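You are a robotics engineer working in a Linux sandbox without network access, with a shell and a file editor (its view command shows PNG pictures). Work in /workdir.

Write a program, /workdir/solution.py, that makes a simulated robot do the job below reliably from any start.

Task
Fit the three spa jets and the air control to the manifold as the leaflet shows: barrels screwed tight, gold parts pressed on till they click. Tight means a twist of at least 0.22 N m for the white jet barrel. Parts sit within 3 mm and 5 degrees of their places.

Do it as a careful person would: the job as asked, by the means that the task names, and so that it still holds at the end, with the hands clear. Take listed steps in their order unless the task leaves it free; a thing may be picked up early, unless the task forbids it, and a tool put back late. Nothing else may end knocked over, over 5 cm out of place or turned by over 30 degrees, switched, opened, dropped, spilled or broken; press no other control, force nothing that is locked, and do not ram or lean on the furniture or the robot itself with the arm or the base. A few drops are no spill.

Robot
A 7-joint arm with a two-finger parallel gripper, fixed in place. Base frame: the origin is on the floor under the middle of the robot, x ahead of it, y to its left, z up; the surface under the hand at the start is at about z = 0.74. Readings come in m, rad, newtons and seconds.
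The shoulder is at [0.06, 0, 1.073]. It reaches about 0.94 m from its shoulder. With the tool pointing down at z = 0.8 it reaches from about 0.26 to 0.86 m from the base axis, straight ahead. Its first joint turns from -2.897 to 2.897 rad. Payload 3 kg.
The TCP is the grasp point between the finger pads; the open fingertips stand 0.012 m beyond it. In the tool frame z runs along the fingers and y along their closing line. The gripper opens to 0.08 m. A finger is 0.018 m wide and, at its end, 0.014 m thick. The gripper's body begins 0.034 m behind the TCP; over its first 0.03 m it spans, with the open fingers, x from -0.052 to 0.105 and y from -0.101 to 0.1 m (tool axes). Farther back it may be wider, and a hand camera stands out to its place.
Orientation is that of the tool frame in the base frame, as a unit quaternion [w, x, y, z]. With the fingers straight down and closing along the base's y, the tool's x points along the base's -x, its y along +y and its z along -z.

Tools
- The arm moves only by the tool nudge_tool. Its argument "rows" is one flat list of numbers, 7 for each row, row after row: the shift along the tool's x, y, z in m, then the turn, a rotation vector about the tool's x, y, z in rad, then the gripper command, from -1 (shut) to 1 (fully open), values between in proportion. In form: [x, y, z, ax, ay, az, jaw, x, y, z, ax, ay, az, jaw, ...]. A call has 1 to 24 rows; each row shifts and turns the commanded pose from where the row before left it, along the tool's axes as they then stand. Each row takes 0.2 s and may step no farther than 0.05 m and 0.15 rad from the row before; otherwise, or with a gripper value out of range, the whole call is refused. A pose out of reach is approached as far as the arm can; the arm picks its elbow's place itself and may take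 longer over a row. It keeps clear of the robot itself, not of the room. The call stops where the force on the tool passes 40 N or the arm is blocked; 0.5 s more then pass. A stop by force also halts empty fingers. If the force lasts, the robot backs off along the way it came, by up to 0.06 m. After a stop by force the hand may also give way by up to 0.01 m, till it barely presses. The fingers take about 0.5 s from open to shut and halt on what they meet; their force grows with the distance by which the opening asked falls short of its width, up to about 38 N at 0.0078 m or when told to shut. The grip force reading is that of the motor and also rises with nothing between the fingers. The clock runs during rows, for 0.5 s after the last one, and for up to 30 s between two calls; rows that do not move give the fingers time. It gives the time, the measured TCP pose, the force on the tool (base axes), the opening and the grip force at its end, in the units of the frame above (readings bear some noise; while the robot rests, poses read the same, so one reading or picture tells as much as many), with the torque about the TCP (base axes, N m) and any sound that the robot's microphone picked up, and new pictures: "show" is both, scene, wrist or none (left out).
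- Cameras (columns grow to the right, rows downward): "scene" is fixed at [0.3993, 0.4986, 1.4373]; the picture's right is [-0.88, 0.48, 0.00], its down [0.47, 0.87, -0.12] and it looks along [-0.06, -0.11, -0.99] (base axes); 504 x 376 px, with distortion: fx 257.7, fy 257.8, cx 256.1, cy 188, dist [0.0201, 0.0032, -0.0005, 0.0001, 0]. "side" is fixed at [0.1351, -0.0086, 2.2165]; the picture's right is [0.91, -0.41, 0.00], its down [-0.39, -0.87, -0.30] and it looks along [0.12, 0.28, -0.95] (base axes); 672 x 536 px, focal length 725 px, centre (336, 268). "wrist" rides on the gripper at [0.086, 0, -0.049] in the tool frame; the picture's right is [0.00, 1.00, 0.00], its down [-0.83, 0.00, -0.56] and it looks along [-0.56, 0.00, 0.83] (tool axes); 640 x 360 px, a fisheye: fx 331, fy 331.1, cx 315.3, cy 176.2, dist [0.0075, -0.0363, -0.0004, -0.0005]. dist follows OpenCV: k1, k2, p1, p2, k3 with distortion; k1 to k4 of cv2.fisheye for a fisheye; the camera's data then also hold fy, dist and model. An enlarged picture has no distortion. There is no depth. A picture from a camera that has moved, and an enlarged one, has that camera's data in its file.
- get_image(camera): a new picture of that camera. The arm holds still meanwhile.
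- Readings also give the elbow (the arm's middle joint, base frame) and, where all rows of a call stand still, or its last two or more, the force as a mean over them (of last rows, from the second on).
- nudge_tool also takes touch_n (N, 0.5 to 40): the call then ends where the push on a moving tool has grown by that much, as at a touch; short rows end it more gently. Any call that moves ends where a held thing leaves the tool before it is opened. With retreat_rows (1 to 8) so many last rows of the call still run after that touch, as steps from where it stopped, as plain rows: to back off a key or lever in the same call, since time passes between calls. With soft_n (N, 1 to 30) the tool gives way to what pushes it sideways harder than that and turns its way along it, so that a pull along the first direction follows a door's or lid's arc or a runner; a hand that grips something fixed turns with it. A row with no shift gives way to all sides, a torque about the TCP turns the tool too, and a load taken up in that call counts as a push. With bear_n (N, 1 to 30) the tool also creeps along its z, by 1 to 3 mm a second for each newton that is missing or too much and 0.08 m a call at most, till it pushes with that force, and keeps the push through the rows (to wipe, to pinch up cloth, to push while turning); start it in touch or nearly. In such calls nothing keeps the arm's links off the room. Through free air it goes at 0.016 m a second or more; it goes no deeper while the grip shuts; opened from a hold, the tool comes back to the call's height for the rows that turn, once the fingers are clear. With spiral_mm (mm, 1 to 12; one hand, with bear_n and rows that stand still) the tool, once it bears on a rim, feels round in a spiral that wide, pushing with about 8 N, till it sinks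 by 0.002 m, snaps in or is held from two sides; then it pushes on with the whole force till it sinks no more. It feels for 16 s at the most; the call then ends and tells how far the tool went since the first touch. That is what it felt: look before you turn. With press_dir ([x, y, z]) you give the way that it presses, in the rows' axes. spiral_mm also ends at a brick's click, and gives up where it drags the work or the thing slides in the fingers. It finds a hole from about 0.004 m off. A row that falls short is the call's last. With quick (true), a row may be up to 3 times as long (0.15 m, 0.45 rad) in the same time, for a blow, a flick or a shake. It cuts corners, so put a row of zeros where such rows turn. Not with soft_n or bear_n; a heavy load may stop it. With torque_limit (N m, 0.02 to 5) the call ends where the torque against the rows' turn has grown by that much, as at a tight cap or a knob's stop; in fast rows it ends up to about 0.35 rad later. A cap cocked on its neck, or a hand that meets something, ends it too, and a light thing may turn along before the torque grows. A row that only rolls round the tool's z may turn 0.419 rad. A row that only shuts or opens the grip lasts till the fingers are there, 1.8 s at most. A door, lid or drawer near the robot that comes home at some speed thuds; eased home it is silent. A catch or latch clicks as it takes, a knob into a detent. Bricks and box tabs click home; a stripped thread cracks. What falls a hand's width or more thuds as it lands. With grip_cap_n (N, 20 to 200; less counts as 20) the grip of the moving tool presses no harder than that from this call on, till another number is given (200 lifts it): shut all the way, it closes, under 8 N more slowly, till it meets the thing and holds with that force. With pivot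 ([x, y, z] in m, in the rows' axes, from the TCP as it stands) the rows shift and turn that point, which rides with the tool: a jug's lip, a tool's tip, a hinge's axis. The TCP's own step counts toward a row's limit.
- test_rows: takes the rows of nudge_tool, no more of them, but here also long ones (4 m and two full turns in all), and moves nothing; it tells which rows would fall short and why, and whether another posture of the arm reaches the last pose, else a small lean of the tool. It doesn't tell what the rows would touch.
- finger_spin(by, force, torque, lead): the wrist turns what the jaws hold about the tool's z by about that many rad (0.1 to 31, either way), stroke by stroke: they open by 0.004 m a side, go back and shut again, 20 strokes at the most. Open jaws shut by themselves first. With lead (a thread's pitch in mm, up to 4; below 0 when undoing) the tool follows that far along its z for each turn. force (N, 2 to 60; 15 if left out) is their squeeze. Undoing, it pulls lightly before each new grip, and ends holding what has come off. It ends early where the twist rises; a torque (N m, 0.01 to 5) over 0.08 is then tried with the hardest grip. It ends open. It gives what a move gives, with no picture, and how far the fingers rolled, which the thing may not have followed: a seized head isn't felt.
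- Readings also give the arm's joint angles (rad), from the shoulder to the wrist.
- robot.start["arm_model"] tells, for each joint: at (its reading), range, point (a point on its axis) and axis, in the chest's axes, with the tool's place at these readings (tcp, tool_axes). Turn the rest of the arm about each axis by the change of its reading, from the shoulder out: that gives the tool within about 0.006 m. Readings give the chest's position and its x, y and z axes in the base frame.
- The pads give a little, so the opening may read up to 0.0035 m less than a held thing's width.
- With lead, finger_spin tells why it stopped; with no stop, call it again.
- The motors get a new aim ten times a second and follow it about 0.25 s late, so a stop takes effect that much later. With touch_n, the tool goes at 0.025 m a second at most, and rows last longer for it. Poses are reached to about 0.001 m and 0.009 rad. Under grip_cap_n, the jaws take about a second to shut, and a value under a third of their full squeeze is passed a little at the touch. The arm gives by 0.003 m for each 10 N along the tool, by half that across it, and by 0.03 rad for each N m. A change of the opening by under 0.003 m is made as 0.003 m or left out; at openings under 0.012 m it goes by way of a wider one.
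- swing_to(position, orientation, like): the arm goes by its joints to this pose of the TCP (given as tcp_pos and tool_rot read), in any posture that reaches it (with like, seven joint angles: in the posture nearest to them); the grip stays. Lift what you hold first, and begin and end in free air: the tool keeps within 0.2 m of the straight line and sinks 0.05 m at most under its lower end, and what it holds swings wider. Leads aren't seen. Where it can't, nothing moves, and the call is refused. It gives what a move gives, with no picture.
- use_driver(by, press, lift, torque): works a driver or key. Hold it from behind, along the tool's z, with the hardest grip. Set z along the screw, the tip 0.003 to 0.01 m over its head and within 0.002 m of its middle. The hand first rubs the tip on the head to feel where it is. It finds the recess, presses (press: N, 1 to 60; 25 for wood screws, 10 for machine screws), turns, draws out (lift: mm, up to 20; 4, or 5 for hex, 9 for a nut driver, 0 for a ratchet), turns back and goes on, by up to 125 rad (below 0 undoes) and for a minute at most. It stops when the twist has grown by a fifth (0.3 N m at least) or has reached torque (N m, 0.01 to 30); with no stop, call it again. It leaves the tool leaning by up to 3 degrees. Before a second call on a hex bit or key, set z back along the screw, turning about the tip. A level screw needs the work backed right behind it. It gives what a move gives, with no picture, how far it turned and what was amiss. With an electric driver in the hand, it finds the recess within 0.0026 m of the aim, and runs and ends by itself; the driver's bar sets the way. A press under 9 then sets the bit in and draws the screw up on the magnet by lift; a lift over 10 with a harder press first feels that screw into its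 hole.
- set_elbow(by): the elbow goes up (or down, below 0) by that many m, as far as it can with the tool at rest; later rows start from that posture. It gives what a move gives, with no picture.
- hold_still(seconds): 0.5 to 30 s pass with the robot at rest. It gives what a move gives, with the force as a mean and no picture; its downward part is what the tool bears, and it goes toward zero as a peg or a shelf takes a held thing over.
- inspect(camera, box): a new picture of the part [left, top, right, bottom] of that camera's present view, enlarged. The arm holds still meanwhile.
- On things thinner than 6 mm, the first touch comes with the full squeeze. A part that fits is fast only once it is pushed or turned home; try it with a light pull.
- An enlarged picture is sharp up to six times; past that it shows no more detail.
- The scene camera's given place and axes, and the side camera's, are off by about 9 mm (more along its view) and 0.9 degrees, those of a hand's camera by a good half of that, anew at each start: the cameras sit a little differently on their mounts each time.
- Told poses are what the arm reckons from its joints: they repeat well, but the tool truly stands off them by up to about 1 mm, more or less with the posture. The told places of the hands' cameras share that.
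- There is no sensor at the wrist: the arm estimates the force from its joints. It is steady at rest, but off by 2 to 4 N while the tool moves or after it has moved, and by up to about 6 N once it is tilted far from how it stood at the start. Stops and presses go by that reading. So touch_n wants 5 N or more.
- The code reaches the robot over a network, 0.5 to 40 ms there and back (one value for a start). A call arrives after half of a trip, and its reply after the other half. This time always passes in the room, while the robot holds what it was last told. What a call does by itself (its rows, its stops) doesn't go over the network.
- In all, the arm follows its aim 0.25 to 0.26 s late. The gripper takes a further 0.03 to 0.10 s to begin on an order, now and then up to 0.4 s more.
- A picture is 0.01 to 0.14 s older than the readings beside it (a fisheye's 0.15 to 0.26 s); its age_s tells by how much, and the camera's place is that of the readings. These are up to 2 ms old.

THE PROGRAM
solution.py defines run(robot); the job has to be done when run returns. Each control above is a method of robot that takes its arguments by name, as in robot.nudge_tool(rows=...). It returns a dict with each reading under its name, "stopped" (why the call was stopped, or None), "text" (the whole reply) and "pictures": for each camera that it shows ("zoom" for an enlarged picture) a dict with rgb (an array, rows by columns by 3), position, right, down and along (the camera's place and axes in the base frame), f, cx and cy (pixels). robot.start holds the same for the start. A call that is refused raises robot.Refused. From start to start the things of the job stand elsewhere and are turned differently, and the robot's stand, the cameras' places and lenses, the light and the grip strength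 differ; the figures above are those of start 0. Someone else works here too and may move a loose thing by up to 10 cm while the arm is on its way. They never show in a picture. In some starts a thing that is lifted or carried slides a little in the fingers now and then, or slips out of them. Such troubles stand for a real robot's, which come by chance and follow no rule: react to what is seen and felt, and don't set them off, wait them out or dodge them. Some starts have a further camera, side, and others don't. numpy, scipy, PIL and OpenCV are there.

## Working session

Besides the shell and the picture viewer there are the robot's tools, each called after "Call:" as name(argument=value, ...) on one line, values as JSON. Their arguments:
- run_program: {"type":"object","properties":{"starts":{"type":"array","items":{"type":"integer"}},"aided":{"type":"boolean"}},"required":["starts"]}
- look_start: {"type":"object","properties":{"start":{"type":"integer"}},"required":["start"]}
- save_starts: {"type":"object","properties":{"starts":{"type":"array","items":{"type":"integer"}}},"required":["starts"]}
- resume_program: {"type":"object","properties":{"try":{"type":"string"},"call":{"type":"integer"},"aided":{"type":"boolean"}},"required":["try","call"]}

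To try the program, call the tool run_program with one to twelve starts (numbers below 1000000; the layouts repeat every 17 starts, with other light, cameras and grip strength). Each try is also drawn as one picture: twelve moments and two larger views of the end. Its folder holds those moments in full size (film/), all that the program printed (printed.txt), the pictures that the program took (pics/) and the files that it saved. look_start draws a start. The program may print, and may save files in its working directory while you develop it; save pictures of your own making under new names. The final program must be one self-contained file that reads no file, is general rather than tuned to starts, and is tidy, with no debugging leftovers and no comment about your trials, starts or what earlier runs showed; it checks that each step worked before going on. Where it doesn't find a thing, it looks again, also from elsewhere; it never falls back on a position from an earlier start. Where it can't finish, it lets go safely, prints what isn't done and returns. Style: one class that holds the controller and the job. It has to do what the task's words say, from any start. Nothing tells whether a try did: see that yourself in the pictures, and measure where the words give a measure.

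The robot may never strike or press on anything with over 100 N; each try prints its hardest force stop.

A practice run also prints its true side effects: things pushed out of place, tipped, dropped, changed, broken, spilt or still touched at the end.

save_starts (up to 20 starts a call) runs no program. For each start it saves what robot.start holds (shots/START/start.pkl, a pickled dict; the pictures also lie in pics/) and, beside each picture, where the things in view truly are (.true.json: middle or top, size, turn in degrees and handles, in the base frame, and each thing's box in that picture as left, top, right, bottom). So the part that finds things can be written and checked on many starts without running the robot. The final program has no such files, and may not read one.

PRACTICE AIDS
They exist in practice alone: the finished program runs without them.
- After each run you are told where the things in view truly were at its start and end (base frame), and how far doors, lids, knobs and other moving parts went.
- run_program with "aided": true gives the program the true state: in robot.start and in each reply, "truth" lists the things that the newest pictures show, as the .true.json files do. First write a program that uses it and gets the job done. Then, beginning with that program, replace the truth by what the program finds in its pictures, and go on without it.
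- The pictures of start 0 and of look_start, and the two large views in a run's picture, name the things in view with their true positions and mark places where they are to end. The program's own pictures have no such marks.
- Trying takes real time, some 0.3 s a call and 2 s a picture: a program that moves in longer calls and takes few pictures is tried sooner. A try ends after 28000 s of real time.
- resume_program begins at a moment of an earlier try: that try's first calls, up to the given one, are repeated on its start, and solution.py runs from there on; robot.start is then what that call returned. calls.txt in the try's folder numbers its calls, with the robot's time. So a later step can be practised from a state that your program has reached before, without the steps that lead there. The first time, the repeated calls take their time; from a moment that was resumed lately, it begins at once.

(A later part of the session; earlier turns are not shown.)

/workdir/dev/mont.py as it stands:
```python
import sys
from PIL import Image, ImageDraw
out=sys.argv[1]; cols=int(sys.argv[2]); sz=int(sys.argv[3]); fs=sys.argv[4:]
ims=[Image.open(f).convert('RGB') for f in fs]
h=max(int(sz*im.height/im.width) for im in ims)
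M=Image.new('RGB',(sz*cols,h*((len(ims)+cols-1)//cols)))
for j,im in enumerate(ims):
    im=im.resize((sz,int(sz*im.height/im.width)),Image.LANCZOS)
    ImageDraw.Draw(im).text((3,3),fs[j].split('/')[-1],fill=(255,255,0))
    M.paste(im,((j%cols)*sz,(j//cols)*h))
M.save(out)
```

Call:
resume_program(try="runs/010_start0", call=50, aided=true)

```text
start 0: the program ran to its end; ended at 239 s after 82 calls; force stops 0; side effects: none; picture: runs/011_start0/film.png
truly, at the start (base frame, m): black gasket middle [0.207, 0.348, 0.76], turned -15.0 degrees; blue nozzle middle [0.062, 0.459, 0.754], turned -35.0 degrees; silver ball spout middle [0.665, 0.045, 0.756], turned -129.0 degrees; black gasket middle [0.228, 0.425, 0.76], turned -15.0 degrees; blue nozzle middle [0.431, 0.459, 0.754], turned -23.0 degrees; silver ball spout middle [0.631, -0.072, 0.756], turned -118.0 degrees; black gasket middle [0.248, 0.503, 0.76], turned -15.0 degrees; blue nozzle middle [0.305, 0.612, 0.754], turned 34.0 degrees; silver ball spout middle [0.547, 0.434, 0.756], turned -144.0 degrees; red air spool middle [0.773, 0.301, 0.76], turned 47.0 degrees; white jet barrel middle [0.097, 0.676, 0.763], turned -88.0 degrees; gold face ring middle [0.354, 0.234, 0.752], turned 128.0 degrees; white jet barrel middle [0.003, 0.575, 0.763], turned -66.0 degrees; gold face ring middle [0.467, 0.166, 0.752], turned -51.0 degrees; white jet barrel middle [0.152, 0.759, 0.763], turned -80.0 degrees; gold face ring middle [0.783, 0.158, 0.752], turned 145.0 degrees
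truly, at the end (base frame, m): black gasket middle [0.206, 0.349, 0.76], turned -14.0 degrees; blue nozzle middle [0.062, 0.459, 0.754], turned -35.0 degrees; silver ball spout middle [0.334, 0.437, 0.86], turned -48.0 degrees; black gasket middle [0.333, 0.437, 0.804], turned 56.0 degrees; blue nozzle middle [0.431, 0.459, 0.754], turned -23.0 degrees; silver ball spout middle [0.631, -0.072, 0.756], turned -118.0 degrees; black gasket middle [0.245, 0.504, 0.76], turned -14.0 degrees; silver ball spout middle [0.547, 0.434, 0.756], turned -144.0 degrees; red air spool middle [0.681, 0.369, 0.754], turned 138.0 degrees; white jet barrel middle [0.334, 0.437, 0.829], turned -74.0 degrees; gold face ring middle [0.354, 0.234, 0.752], turned 128.0 degrees; white jet barrel middle [0.003, 0.575, 0.763], turned -66.0 degrees; gold face ring middle [0.334, 0.437, 0.855], turned 39.0 degrees; white jet barrel middle [0.152, 0.759, 0.763], turned -80.0 degrees; gold face ring middle [0.783, 0.158, 0.752], turned 145.0 degrees; gold air knob middle [0.509, 0.263, 0.833], turned -13.0 degrees
force: [0.3, -1.59, 0.28]
    > joints allow a turn about the tool's z of: [3.316, -2.967]
   err [ 0.75  0.1  -0.1 ] [ 0.7648  1.8487 -3.9691]
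   err [ 0.75 -0.4   0.4 ] [ 0.      0.     -3.9691]
hover p [0.5087 0.2627 0.8679] F [1.4, -0.9, 0.5] T [-0.07, 0.34, -0.09] w 0.0384 gf 37.7 t 223.6
    > mean force: [1.24, -1.14, 0.32]
    > joints allow a turn about the tool's z of: [4.538, -1.92]
   err [0.85 0.6  0.3 ] [ 0.      0.     -3.9691]
touch z=42.8 p [0.5088 0.2637 0.8438] F [0.5, -1.0, 2.0] T [0.14, 0.14, -0.05] w 0.0384 gf 38.4 t 225.9
    > joints allow a turn about the tool's z of: [4.538, -2.443]
   err [ 0.55 -0.1   0.6 ] [0.     0.     4.9535]
touch z=37.1 p [0.5085 0.263  0.8381] F [0.2, -2.1, 1.2] T [0.17, 0.13, -0.18] w 0.0384 gf 37.9 t 227.0
    > joints allow a turn about the tool's z of: [4.538, -2.443]
   err [0.55 0.   0.3 ] [0.     0.     4.9535]
touch z=36.8 p [0.5085 0.2631 0.8378] F [-0.1, -1.9, 0.6] T [0.19, 0.15, -0.18] w 0.0384 gf 38.2 t 227.7
    > joints allow a turn about the tool's z of: [4.538, -2.443]
   err [0.55 0.   0.3 ] [ 0.      0.     -5.8156]
touch z=36.8 p [0.5085 0.2631 0.8378] F [-0.5, -0.6, 1.7] T [0.02, 0.06, -0.2] w 0.0384 gf 38.4 t 228.4
    > joints allow a turn about the tool's z of: [4.538, -2.443]
{'stopped': None, 'time': 228.4, 'tcp_pos': [0.5085, 0.2631, 0.8378], 'tool_rot': [0.0, 0.923, -0.385, 0.0], 'force': [-0.5, -0.6, 1.7], 'ft_torque': [0.02, 0.06, -0.2], 'grip_width': 0.0384, 'gripper_force': 38.4, 'joint angles': [0.648, 0.33, -0.11, 2.328, 0.077, 0.487, -1.876], 'elbow': [0.209, 0.101, 1.346], "joints allow a turn about the tool's z of": [4.538, -2.443], 'chest position': [0.0001, -0.0001, 1.0729], 'chest axes': [[1.0, 0.0, 0.0], [0.0, 1.0, 0.0], [0.0, 0.0, 1.0]], 'pictures': {}}
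open p [0.5085 0.2631 0.8378] F [-0.6, -0.7, 1.7] T [0.02, 0.07, -0.21] w 0.0483 gf 0.1 t 229.3
    > mean force: [-0.64, -0.65, 1.72]
    > joints allow a turn about the tool's z of: [4.538, -2.443]
   err [-0.1 -0.3 -0.1] [ 0.  0. -0.]
   err [-0.5  0.  -0.7] [0.7699 1.8457 0.    ]
[{'name': 'silver ball spout', 'centre': [0.334, 0.437, 0.86], 'size': [0.028, 0.028, 0.033], 'yaw': -48.0, 'tilt': 0, 'foot_top_z': [0.844, 0.877]}, {'name': 'gold face ring', 'centre': [0.334, 0.437, 0.855], 'size': [0.057, 0.057, 0.025], 'yaw': 39.0, 'tilt': 0, 'foot_top_z': [0.842, 0.867]}, {'name': 'gold air knob', 'centre': [0.509, 0.263, 0.833], 'size': [0.04, 0.04, 0.023], 'yaw': -13.0, 'tilt': 0, 'foot_top_z': [0.822, 0.845]}]
```

```bash
cd /workdir; grep -v "joints allow\|mean force: \|   err" runs/011*/printed.txt; tail -3 runs/011*/calls.txt; python3 dev/mont.py pics/a.png 5 384 runs/011*/pics/*zoom.png
```

```text
down p [0.6652 0.0451 0.7773] F [0.9, 0.3, 1.6] T [-0.21, 0.2, -0.03] w 0.0313 gf 0.0 t 146.6
grip p [0.6652 0.0452 0.7773] F [0.7, 0.1, 1.4] T [-0.2, 0.2, 0.0] w 0.0138 gf 37.8 t 147.5
up p [0.6656 0.0451 0.9303] F [0.2, -1.9, -0.8] T [-0.03, 0.12, -0.17] w 0.0136 gf 37.5 t 150.7
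hover p [0.3341 0.4367 0.896 ] F [0.4, 0.1, -0.4] T [0.04, -0.06, -0.09] w 0.0136 gf 38.1 t 155.1
STOP stopped in row 5: the force on the tool changed by as much as was asked; the commanded pose now lies on the row's line, as far along as the tool got
touch z=86.1 p [0.3342 0.4374 0.8871] F [-1.4, -0.2, 0.7] T [0.03, -0.24, -0.11] w 0.0136 gf 38.0 t 156.7
    > stopped in row 5: the force on the tool changed by as much as was asked; the commanded pose now lies on the row's line, as far along as the tool got
open p [0.3342 0.4374 0.8871] F [-1.1, -0.5, 0.9] T [0.07, -0.22, -0.11] w 0.0235 gf 0.1 t 157.7
down p [0.4669 0.1656 0.7546] F [0.9, -1.8, -0.4] T [0.07, 0.12, -0.2] w 0.0734 gf 0.1 t 166.7
grip p [0.4669 0.1656 0.7546] F [1.2, -1.9, -0.5] T [0.11, 0.15, -0.21] w 0.0559 gf 37.9 t 168.1
up p [0.467  0.1658 0.9297] F [0.4, -0.5, -1.6] T [-0.02, 0.1, -0.15] w 0.0559 gf 37.9 t 171.3
hover p [0.3329 0.4365 0.8971] F [0.0, -0.9, 2.5] T [0.03, -0.04, -0.24] w 0.0559 gf 38.2 t 175.9
STOP stopped in row 15: the force on the tool changed by as much as was asked; the commanded pose now lies on the row's line, as far along as the tool got
touch z=57.0 p [0.3333 0.4367 0.858 ] F [-1.0, -2.8, 3.2] T [0.12, -0.19, 0.04] w 0.0559 gf 38.3 t 179.4
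    > stopped in row 15: the force on the tool changed by as much as was asked; the commanded pose now lies on the row's line, as far along as the tool got
STOP stopped in row 3: the force on the tool changed by as much as was asked; the commanded pose now lies on the row's line, as far along as the tool got
touch z=57.0 p [0.3335 0.4371 0.858 ] F [0.1, -0.5, 1.7] T [-0.01, -0.03, 0.09] w 0.0559 gf 37.6 t 180.6
    > stopped in row 3: the force on the tool changed by as much as was asked; the commanded pose now lies on the row's line, as far along as the tool got
STOP stopped in row 5: the force on the tool changed by as much as was asked; the commanded pose now lies on the row's line, as far along as the tool got
touch z=55.7 p [0.3337 0.4369 0.8567] F [0.4, -0.7, 0.3] T [-0.22, 0.14, 0.13] w 0.0559 gf 37.7 t 182.1
    > heard: snap
    > stopped in row 5: the force on the tool changed by as much as was asked; the commanded pose now lies on the row's line, as far along as the tool got
STOP stopped in row 5: the force on the tool changed by as much as was asked; the commanded pose now lies on the row's line, as far along as the tool got
touch z=55.7 p [0.3336 0.4369 0.8567] F [0.5, 1.0, 2.0] T [-0.32, 0.2, 0.2] w 0.0559 gf 38.4 t 183.8
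    > stopped in row 5: the force on the tool changed by as much as was asked; the commanded pose now lies on the row's line, as far along as the tool got
open p [0.3336 0.4368 0.8567] F [0.3, 1.2, 1.3] T [-0.16, 0.06, 0.16] w 0.0649 gf 0.0 t 184.8
down p [0.7731 0.3    0.7675] F [0.2, -2.0, 1.1] T [-0.05, 0.08, -0.16] w 0.0439 gf 0.1 t 193.8
grip p [0.7731 0.3002 0.7676] F [-0.6, -1.0, 2.3] T [-0.02, -0.01, -0.1] w 0.0269 gf 38.2 t 194.7
up p [0.7736 0.2999 0.9295] F [0.3, -2.5, 0.2] T [-0.02, -0.01, -0.17] w 0.0269 gf 37.7 t 197.9
STOP stopped in row 10: the held thing left the tool; the commanded pose is now the measured one
hover p [0.5079 0.2633 0.8571] F [1.9, 0.1, 0.7] T [-0.2, 0.2, -0.2] w 0.0 gf 28.5 t 201.9
STOP stopped in row 10: the force on the tool changed by as much as was asked; the commanded pose now lies on the row's line, as far along as the tool got
touch z=32.9 p [0.5079 0.2633 0.8339] F [-1.3, -1.9, 1.2] T [0.08, 0.01, 0.04] w 0.0 gf 28.7 t 204.4
    > stopped in row 10: the force on the tool changed by as much as was asked; the commanded pose now lies on the row's line, as far along as the tool got
open p [0.5079 0.2634 0.8338] F [0.5, -1.1, -0.4] T [0.07, 0.04, -0.04] w 0.0361 gf 0.1 t 205.4
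down p [0.5541 0.0924 0.7546] F [-0.6, -0.6, 0.8] T [0.13, 0.04, -0.18] w 0.0559 gf 0.0 t 214.3
grip p [0.5541 0.0924 0.7546] F [-0.6, -0.6, 0.7] T [0.11, 0.03, -0.23] w 0.0384 gf 37.8 t 215.7
up p [0.5539 0.0922 0.9302] F [1.1, -1.8, -0.4] T [0.14, 0.22, -0.16] w 0.0384 gf 37.9 t 218.9
hover p [0.5087 0.2627 0.8679] F [1.4, -0.9, 0.5] T [-0.07, 0.34, -0.09] w 0.0384 gf 37.7 t 223.6
touch z=42.8 p [0.5088 0.2637 0.8438] F [0.5, -1.0, 2.0] T [0.14, 0.14, -0.05] w 0.0384 gf 38.4 t 225.9
touch z=37.1 p [0.5085 0.263  0.8381] F [0.2, -2.1, 1.2] T [0.17, 0.13, -0.18] w 0.0384 gf 37.9 t 227.0
touch z=36.8 p [0.5085 0.2631 0.8378] F [-0.1, -1.9, 0.6] T [0.19, 0.15, -0.18] w 0.0384 gf 38.2 t 227.7
touch z=36.8 p [0.5085 0.2631 0.8378] F [-0.5, -0.6, 1.7] T [0.02, 0.06, -0.2] w 0.0384 gf 38.4 t 228.4
open p [0.5085 0.2631 0.8378] F [-0.6, -0.7, 1.7] T [0.02, 0.07, -0.21] w 0.0483 gf 0.1 t 229.3
[{'name': 'silver ball spout', 'centre': [0.334, 0.437, 0.86], 'size': [0.028, 0.028, 0.033], 'yaw': -48.0, 'tilt': 0, 'foot_top_z': [0.844, 0.877]}, {'name': 'gold face ring', 'centre': [0.334, 0.437, 0.855], 'size': [0.057, 0.057, 0.025], 'yaw': 39.0, 'tilt': 0, 'foot_top_z': [0.842, 0.867]}, {'name': 'gold air knob', 'centre': [0.509, 0.263, 0.833], 'size': [0.04, 0.04, 0.023], 'yaw': -13.0, 'tilt': 0, 'foot_top_z': [0.822, 0.845]}]
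130 239.2 s hold_still
131 239.2 s inspect
132 239.2 s get_image
```

View /workdir/pics/a.png

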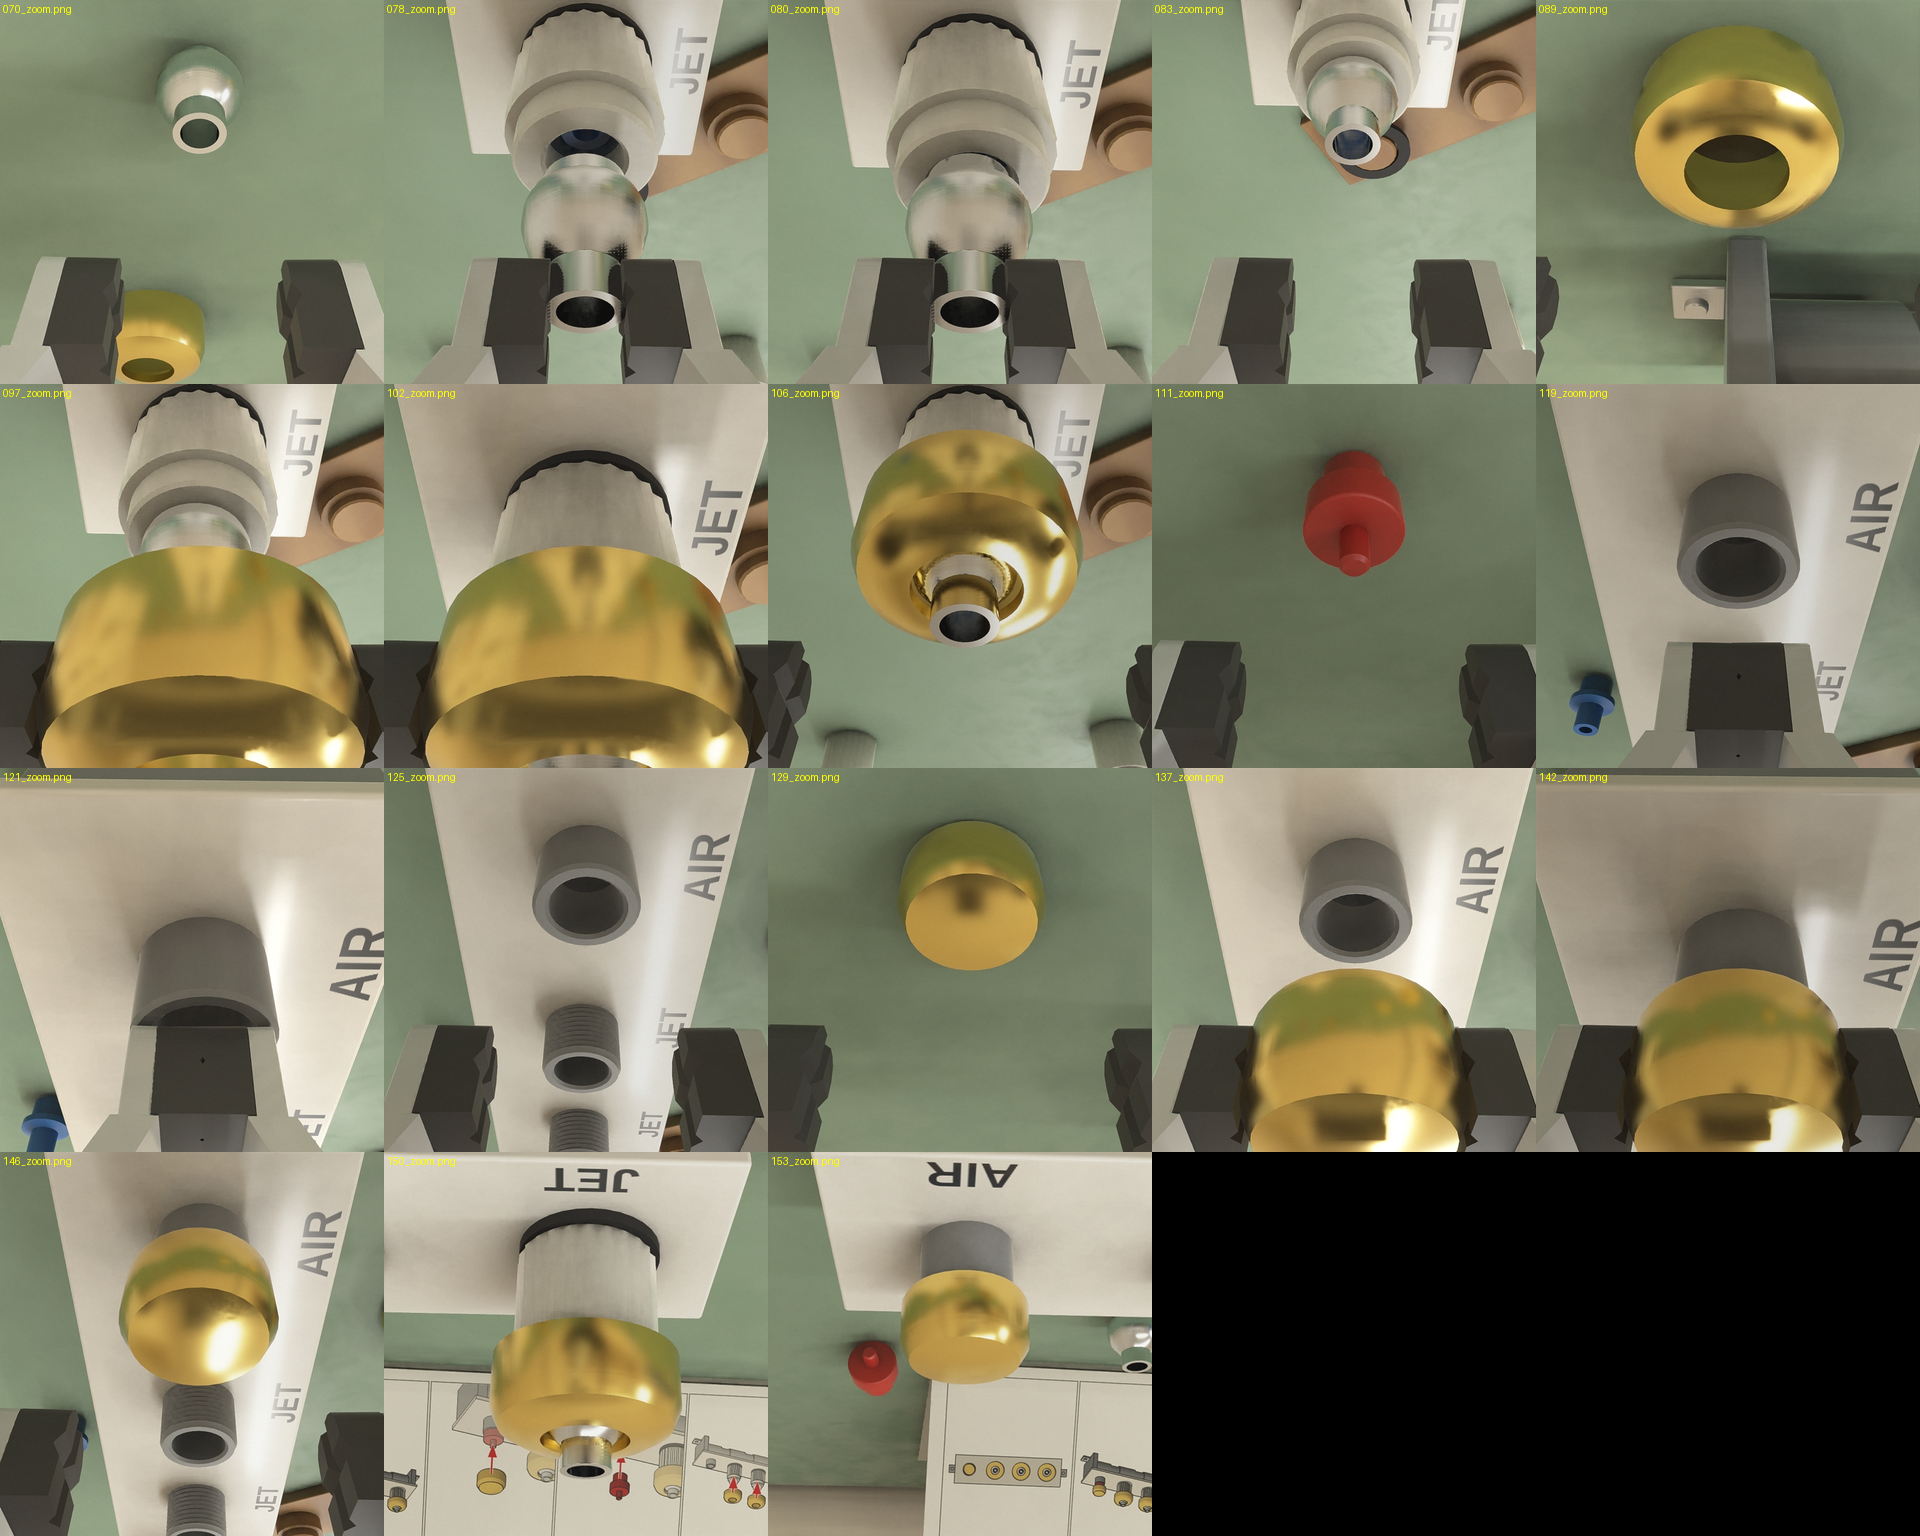

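```bash
cd /workdir; ls; ls dev runs; cat dev/base.py; cat dev/e5lib.py; cat dev/e6.py
```

```text
dev
pics
runs
shots
solution.py
start0
dev:
ba.npy
base.py
e1.py
e2.py
e3.py
e4.py
e5.py
e5lib.py
e6.py
mont.py
st.pkl
t1.py
t2.py
t3.log
t3.py
vz.py

runs:
002_start0
003_start0
004_start0
005_start0
006_start11
007_start0
008_start0
009_start0
010_start0
011_start0
import numpy as np, cv2, time, pickle
from scipy.spatial.transform import Rotation as Rot
np.set_printoptions(precision=4, suppress=True, linewidth=200)
CAM_P=np.array([0.086,0,-0.049])
def down(yaw, pitch=0.0):
    c,s=np.cos(yaw),np.sin(yaw)
    R=np.array([[-c,-s,0],[-s,c,0],[0,0,-1.0]])
    return R@Rot.from_rotvec([0,pitch,0]).as_matrix()
class B:
    def __init__(s,robot):
        s.robot=robot; s.jaw=1.0; s.take(robot.start)
    def take(s,r):
        s.r=r
        if 'tcp_pos' in r:
            s.p=np.array(r['tcp_pos']); q=r['tool_rot']; s.R=Rot.from_quat([q[1],q[2],q[3],q[0]]).as_matrix()
            s.q=np.array(r['joint angles'])
        return r
    def rows(s,way,step=0.045,turn=0.14):
        p,R=s.p,s.R; out=[]
        for (p1,R1) in way:
            p1=np.array(p1,float); rv=Rot.from_matrix(R.T@R1).as_rotvec()
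            n=int(max(1,np.ceil(np.linalg.norm(p1-p)/step),np.ceil(np.linalg.norm(rv)/turn)))
            d=(p1-p)/n; dR=Rot.from_rotvec(rv/n).as_matrix()
            for i in range(n):
                out.append(list(R.T@d)+list(rv/n)+[s.jaw]); R=R@dR
            p=p1
        return out
    def send(s,rows,**k):
        for i in range(0,len(rows),24):
            r=s.take(s.robot.nudge_tool(rows=[float(v) for row in rows[i:i+24] for v in row],**k))
            if r['stopped']: print('STOP',r['stopped']); break
        return r
    def go(s,p,R=None,step=0.045,**k):
        R=s.R if R is None else R
        r=s.send(s.rows([(p,R)],step),**k)
        e=s.p-p
        if np.linalg.norm(e)>0.002: print('off',e)
        return r
    def grip(s,j,**k):
        s.jaw=j
        return s.send([[0,0,0,0,0,0,j]],**k)
    def campose(s,target,yaw,pitch,dist):
        R=down(yaw,pitch); al=R@np.array([-0.56,0,0.83]); 
        return np.array(target)-al*dist-R@CAM_P,R
    def zoom(s,cx=315,cy=176,k=3):
        w,h=640/k,360/k
        return s.robot.inspect(camera='wrist',box=[max(0,int(cx-w/2)),max(0,int(cy-h/2)),min(640,int(cx+w/2)),min(360,int(cy+h/2))])
    def log(s,t):
        print(t,'p',s.p,'F',s.r.get('force'),'T',s.r.get('ft_torque'),'w',s.r.get('grip_width'),'gf',s.r.get('gripper_force'),'t',s.r.get('time'))
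        known=('time','tcp_pos','tool_rot','force','ft_torque','grip_width','gripper_force','joint angles','elbow','chest')
        for l in s.r['text'].split('\n'):
            if not l.startswith(known): print('    >',l)
D=-np.array([0.00075,0.0005,0])
J0=np.array([0.3331,0.4364,0.801]); J3=np.array([0.5072,0.2626,0.801])
PORT=[J0+(J3-J0)*k/3-D for k in range(4)]
YP=np.arctan2(*(J0-J3)[1::-1])
class E(B):
    def __init__(s,robot):
        super().__init__(robot); s.cp,s.cR=s.p,s.R
        if robot.start['gripper_force']>5: s.jaw=-1
    def yaw(s):
        az=np.arctan2(s.p[1],s.p[0]-0.06); y=np.arctan2(-s.R[0,1],s.R[1,1])
        return az+(y-az+2.356)%(2*np.pi)-2.356
    def to(s,p,yaw=None,step=0.045,**k):
        y0=s.yaw(); yaw=y0 if yaw is None else yaw; n=int(abs(yaw-y0)/1.0)+1; p=np.array(p,float)
        s.p,s.R=s.cp,s.cR
        rows=s.rows([(s.p+(p-s.p)*i/n,down(y0+(yaw-y0)*i/n)) for i in range(1,n+1)],step)
        if not k: rows+=[[0]*6+[s.jaw]]*2
        r=s.send(rows,**k)
        if r['stopped'] or 'bear_n' in k: s.cp,s.cR=s.p,s.R
        else:
            e=s.p-p; rv=Rot.from_matrix(s.R@down(yaw).T).as_rotvec()
            print('   err',e*1e3,rv*1e3)
            s.cp=p+0.3*e; s.cR=Rot.from_rotvec(0.3*rv).as_matrix()@down(yaw)
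        return r
    def hz(s):
        r=s.robot.inspect(camera='wrist',box=[195,120,435,360]); s.truth=r.get('truth'); return r
    def pick(s,P,h,w,yaw,name=None):
        s.jaw=min(1,(w+0.016)/0.04-1); P=np.array(P)-D
        s.to([*s.p[:2],0.93]); s.to([*P[:2],0.93],yaw); s.to(P+[0,0,h+0.05],yaw)
        if name:
            t=s.robot.get_image(camera='wrist')['truth']; c=min((np.array(a['centre']) for a in t if name in a['name']),key=lambda c:np.linalg.norm(c-P))
            if np.linalg.norm((c-P)[:2])>0.003: P[:2]=c[:2]+[0.0002,0.0002]; print('moved',P); s.to(P+[0,0,h+0.05],yaw)
        s.hz()
        s.to(P+[0,0,h],yaw,step=0.02); s.log('down')
        s.grip(-1); s.log('grip')
        s.to(P+[0,0,h+0.01],yaw,step=0.004); s.to([*P[:2],0.93],yaw); s.log('up')
    def hover(s,k,z):
        s.to([*PORT[k][:2],max(0.93,0.801+z+0.01)],YP); s.to(PORT[k]+[0,0,z],YP); s.log('hover'); s.hz()
    def drop(s,k,z,touch=8,**kw):
        s.to([*PORT[k][:2],0.801+z],YP,step=0.003,touch_n=touch,**kw); s.log('touch z=%.1f'%((s.p[2]-0.801)*1e3))
    def free(s,w):
        s.grip((w+0.008)/0.04-1); s.log('open'); s.to(s.p+[0,0,0.04],step=0.02); s.hz()
def press(b,k,z):
    for f in (12,20,30):
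        b.drop(k,z,f)
        if 'click' in b.r['text']: break
    print({k:v for k,v in b.r.items() if k not in('text','truth')})
def run(robot):
    b=E(robot); b.jaw=0.63
    b.to(b.p+[0,0,0.1])
    b.pick([0.6646,0.0445,0.74],0.0375,0.015,0.9,'spout')
    b.hover(0,0.0375+0.057); b.drop(0,0.0375+0.036); b.hz(); b.free(0.015)
    b.pick([0.4663,0.1657,0.74],0.0145,0.057,0.8,'ring')
    b.hover(0,0.0145+0.082); b.drop(0,0.0145+0.034); press(b,0,0.0145+0.028); b.hz(); b.free(0.057)
    b.pick([0.7727,0.3005,0.74],0.028,0.028,0.8,'spool')
    b.hover(3,0.028+0.028); b.drop(3,0.028+0.0); b.hz(); b.free(0.028)
    b.pick([0.5531,0.0922,0.74],0.0145,0.04,0.8)
    b.hover(3,0.0145+0.052); b.drop(3,0.0145+0.028); press(b,3,0.0145+0.022); b.hz(); b.free(0.04)
    b.to(b.p+[0,0,0.1])
    for k in (0,3):
        p,R=b.campose(PORT[k]+[0,0,0.035],0.8,-0.5,0.25); b.go(p,R); robot.hold_still(seconds=0.5); b.zoom(k=4)
    print([t for t in robot.get_image(camera='scene')['truth'] if t['centre'][2]>0.8])
```

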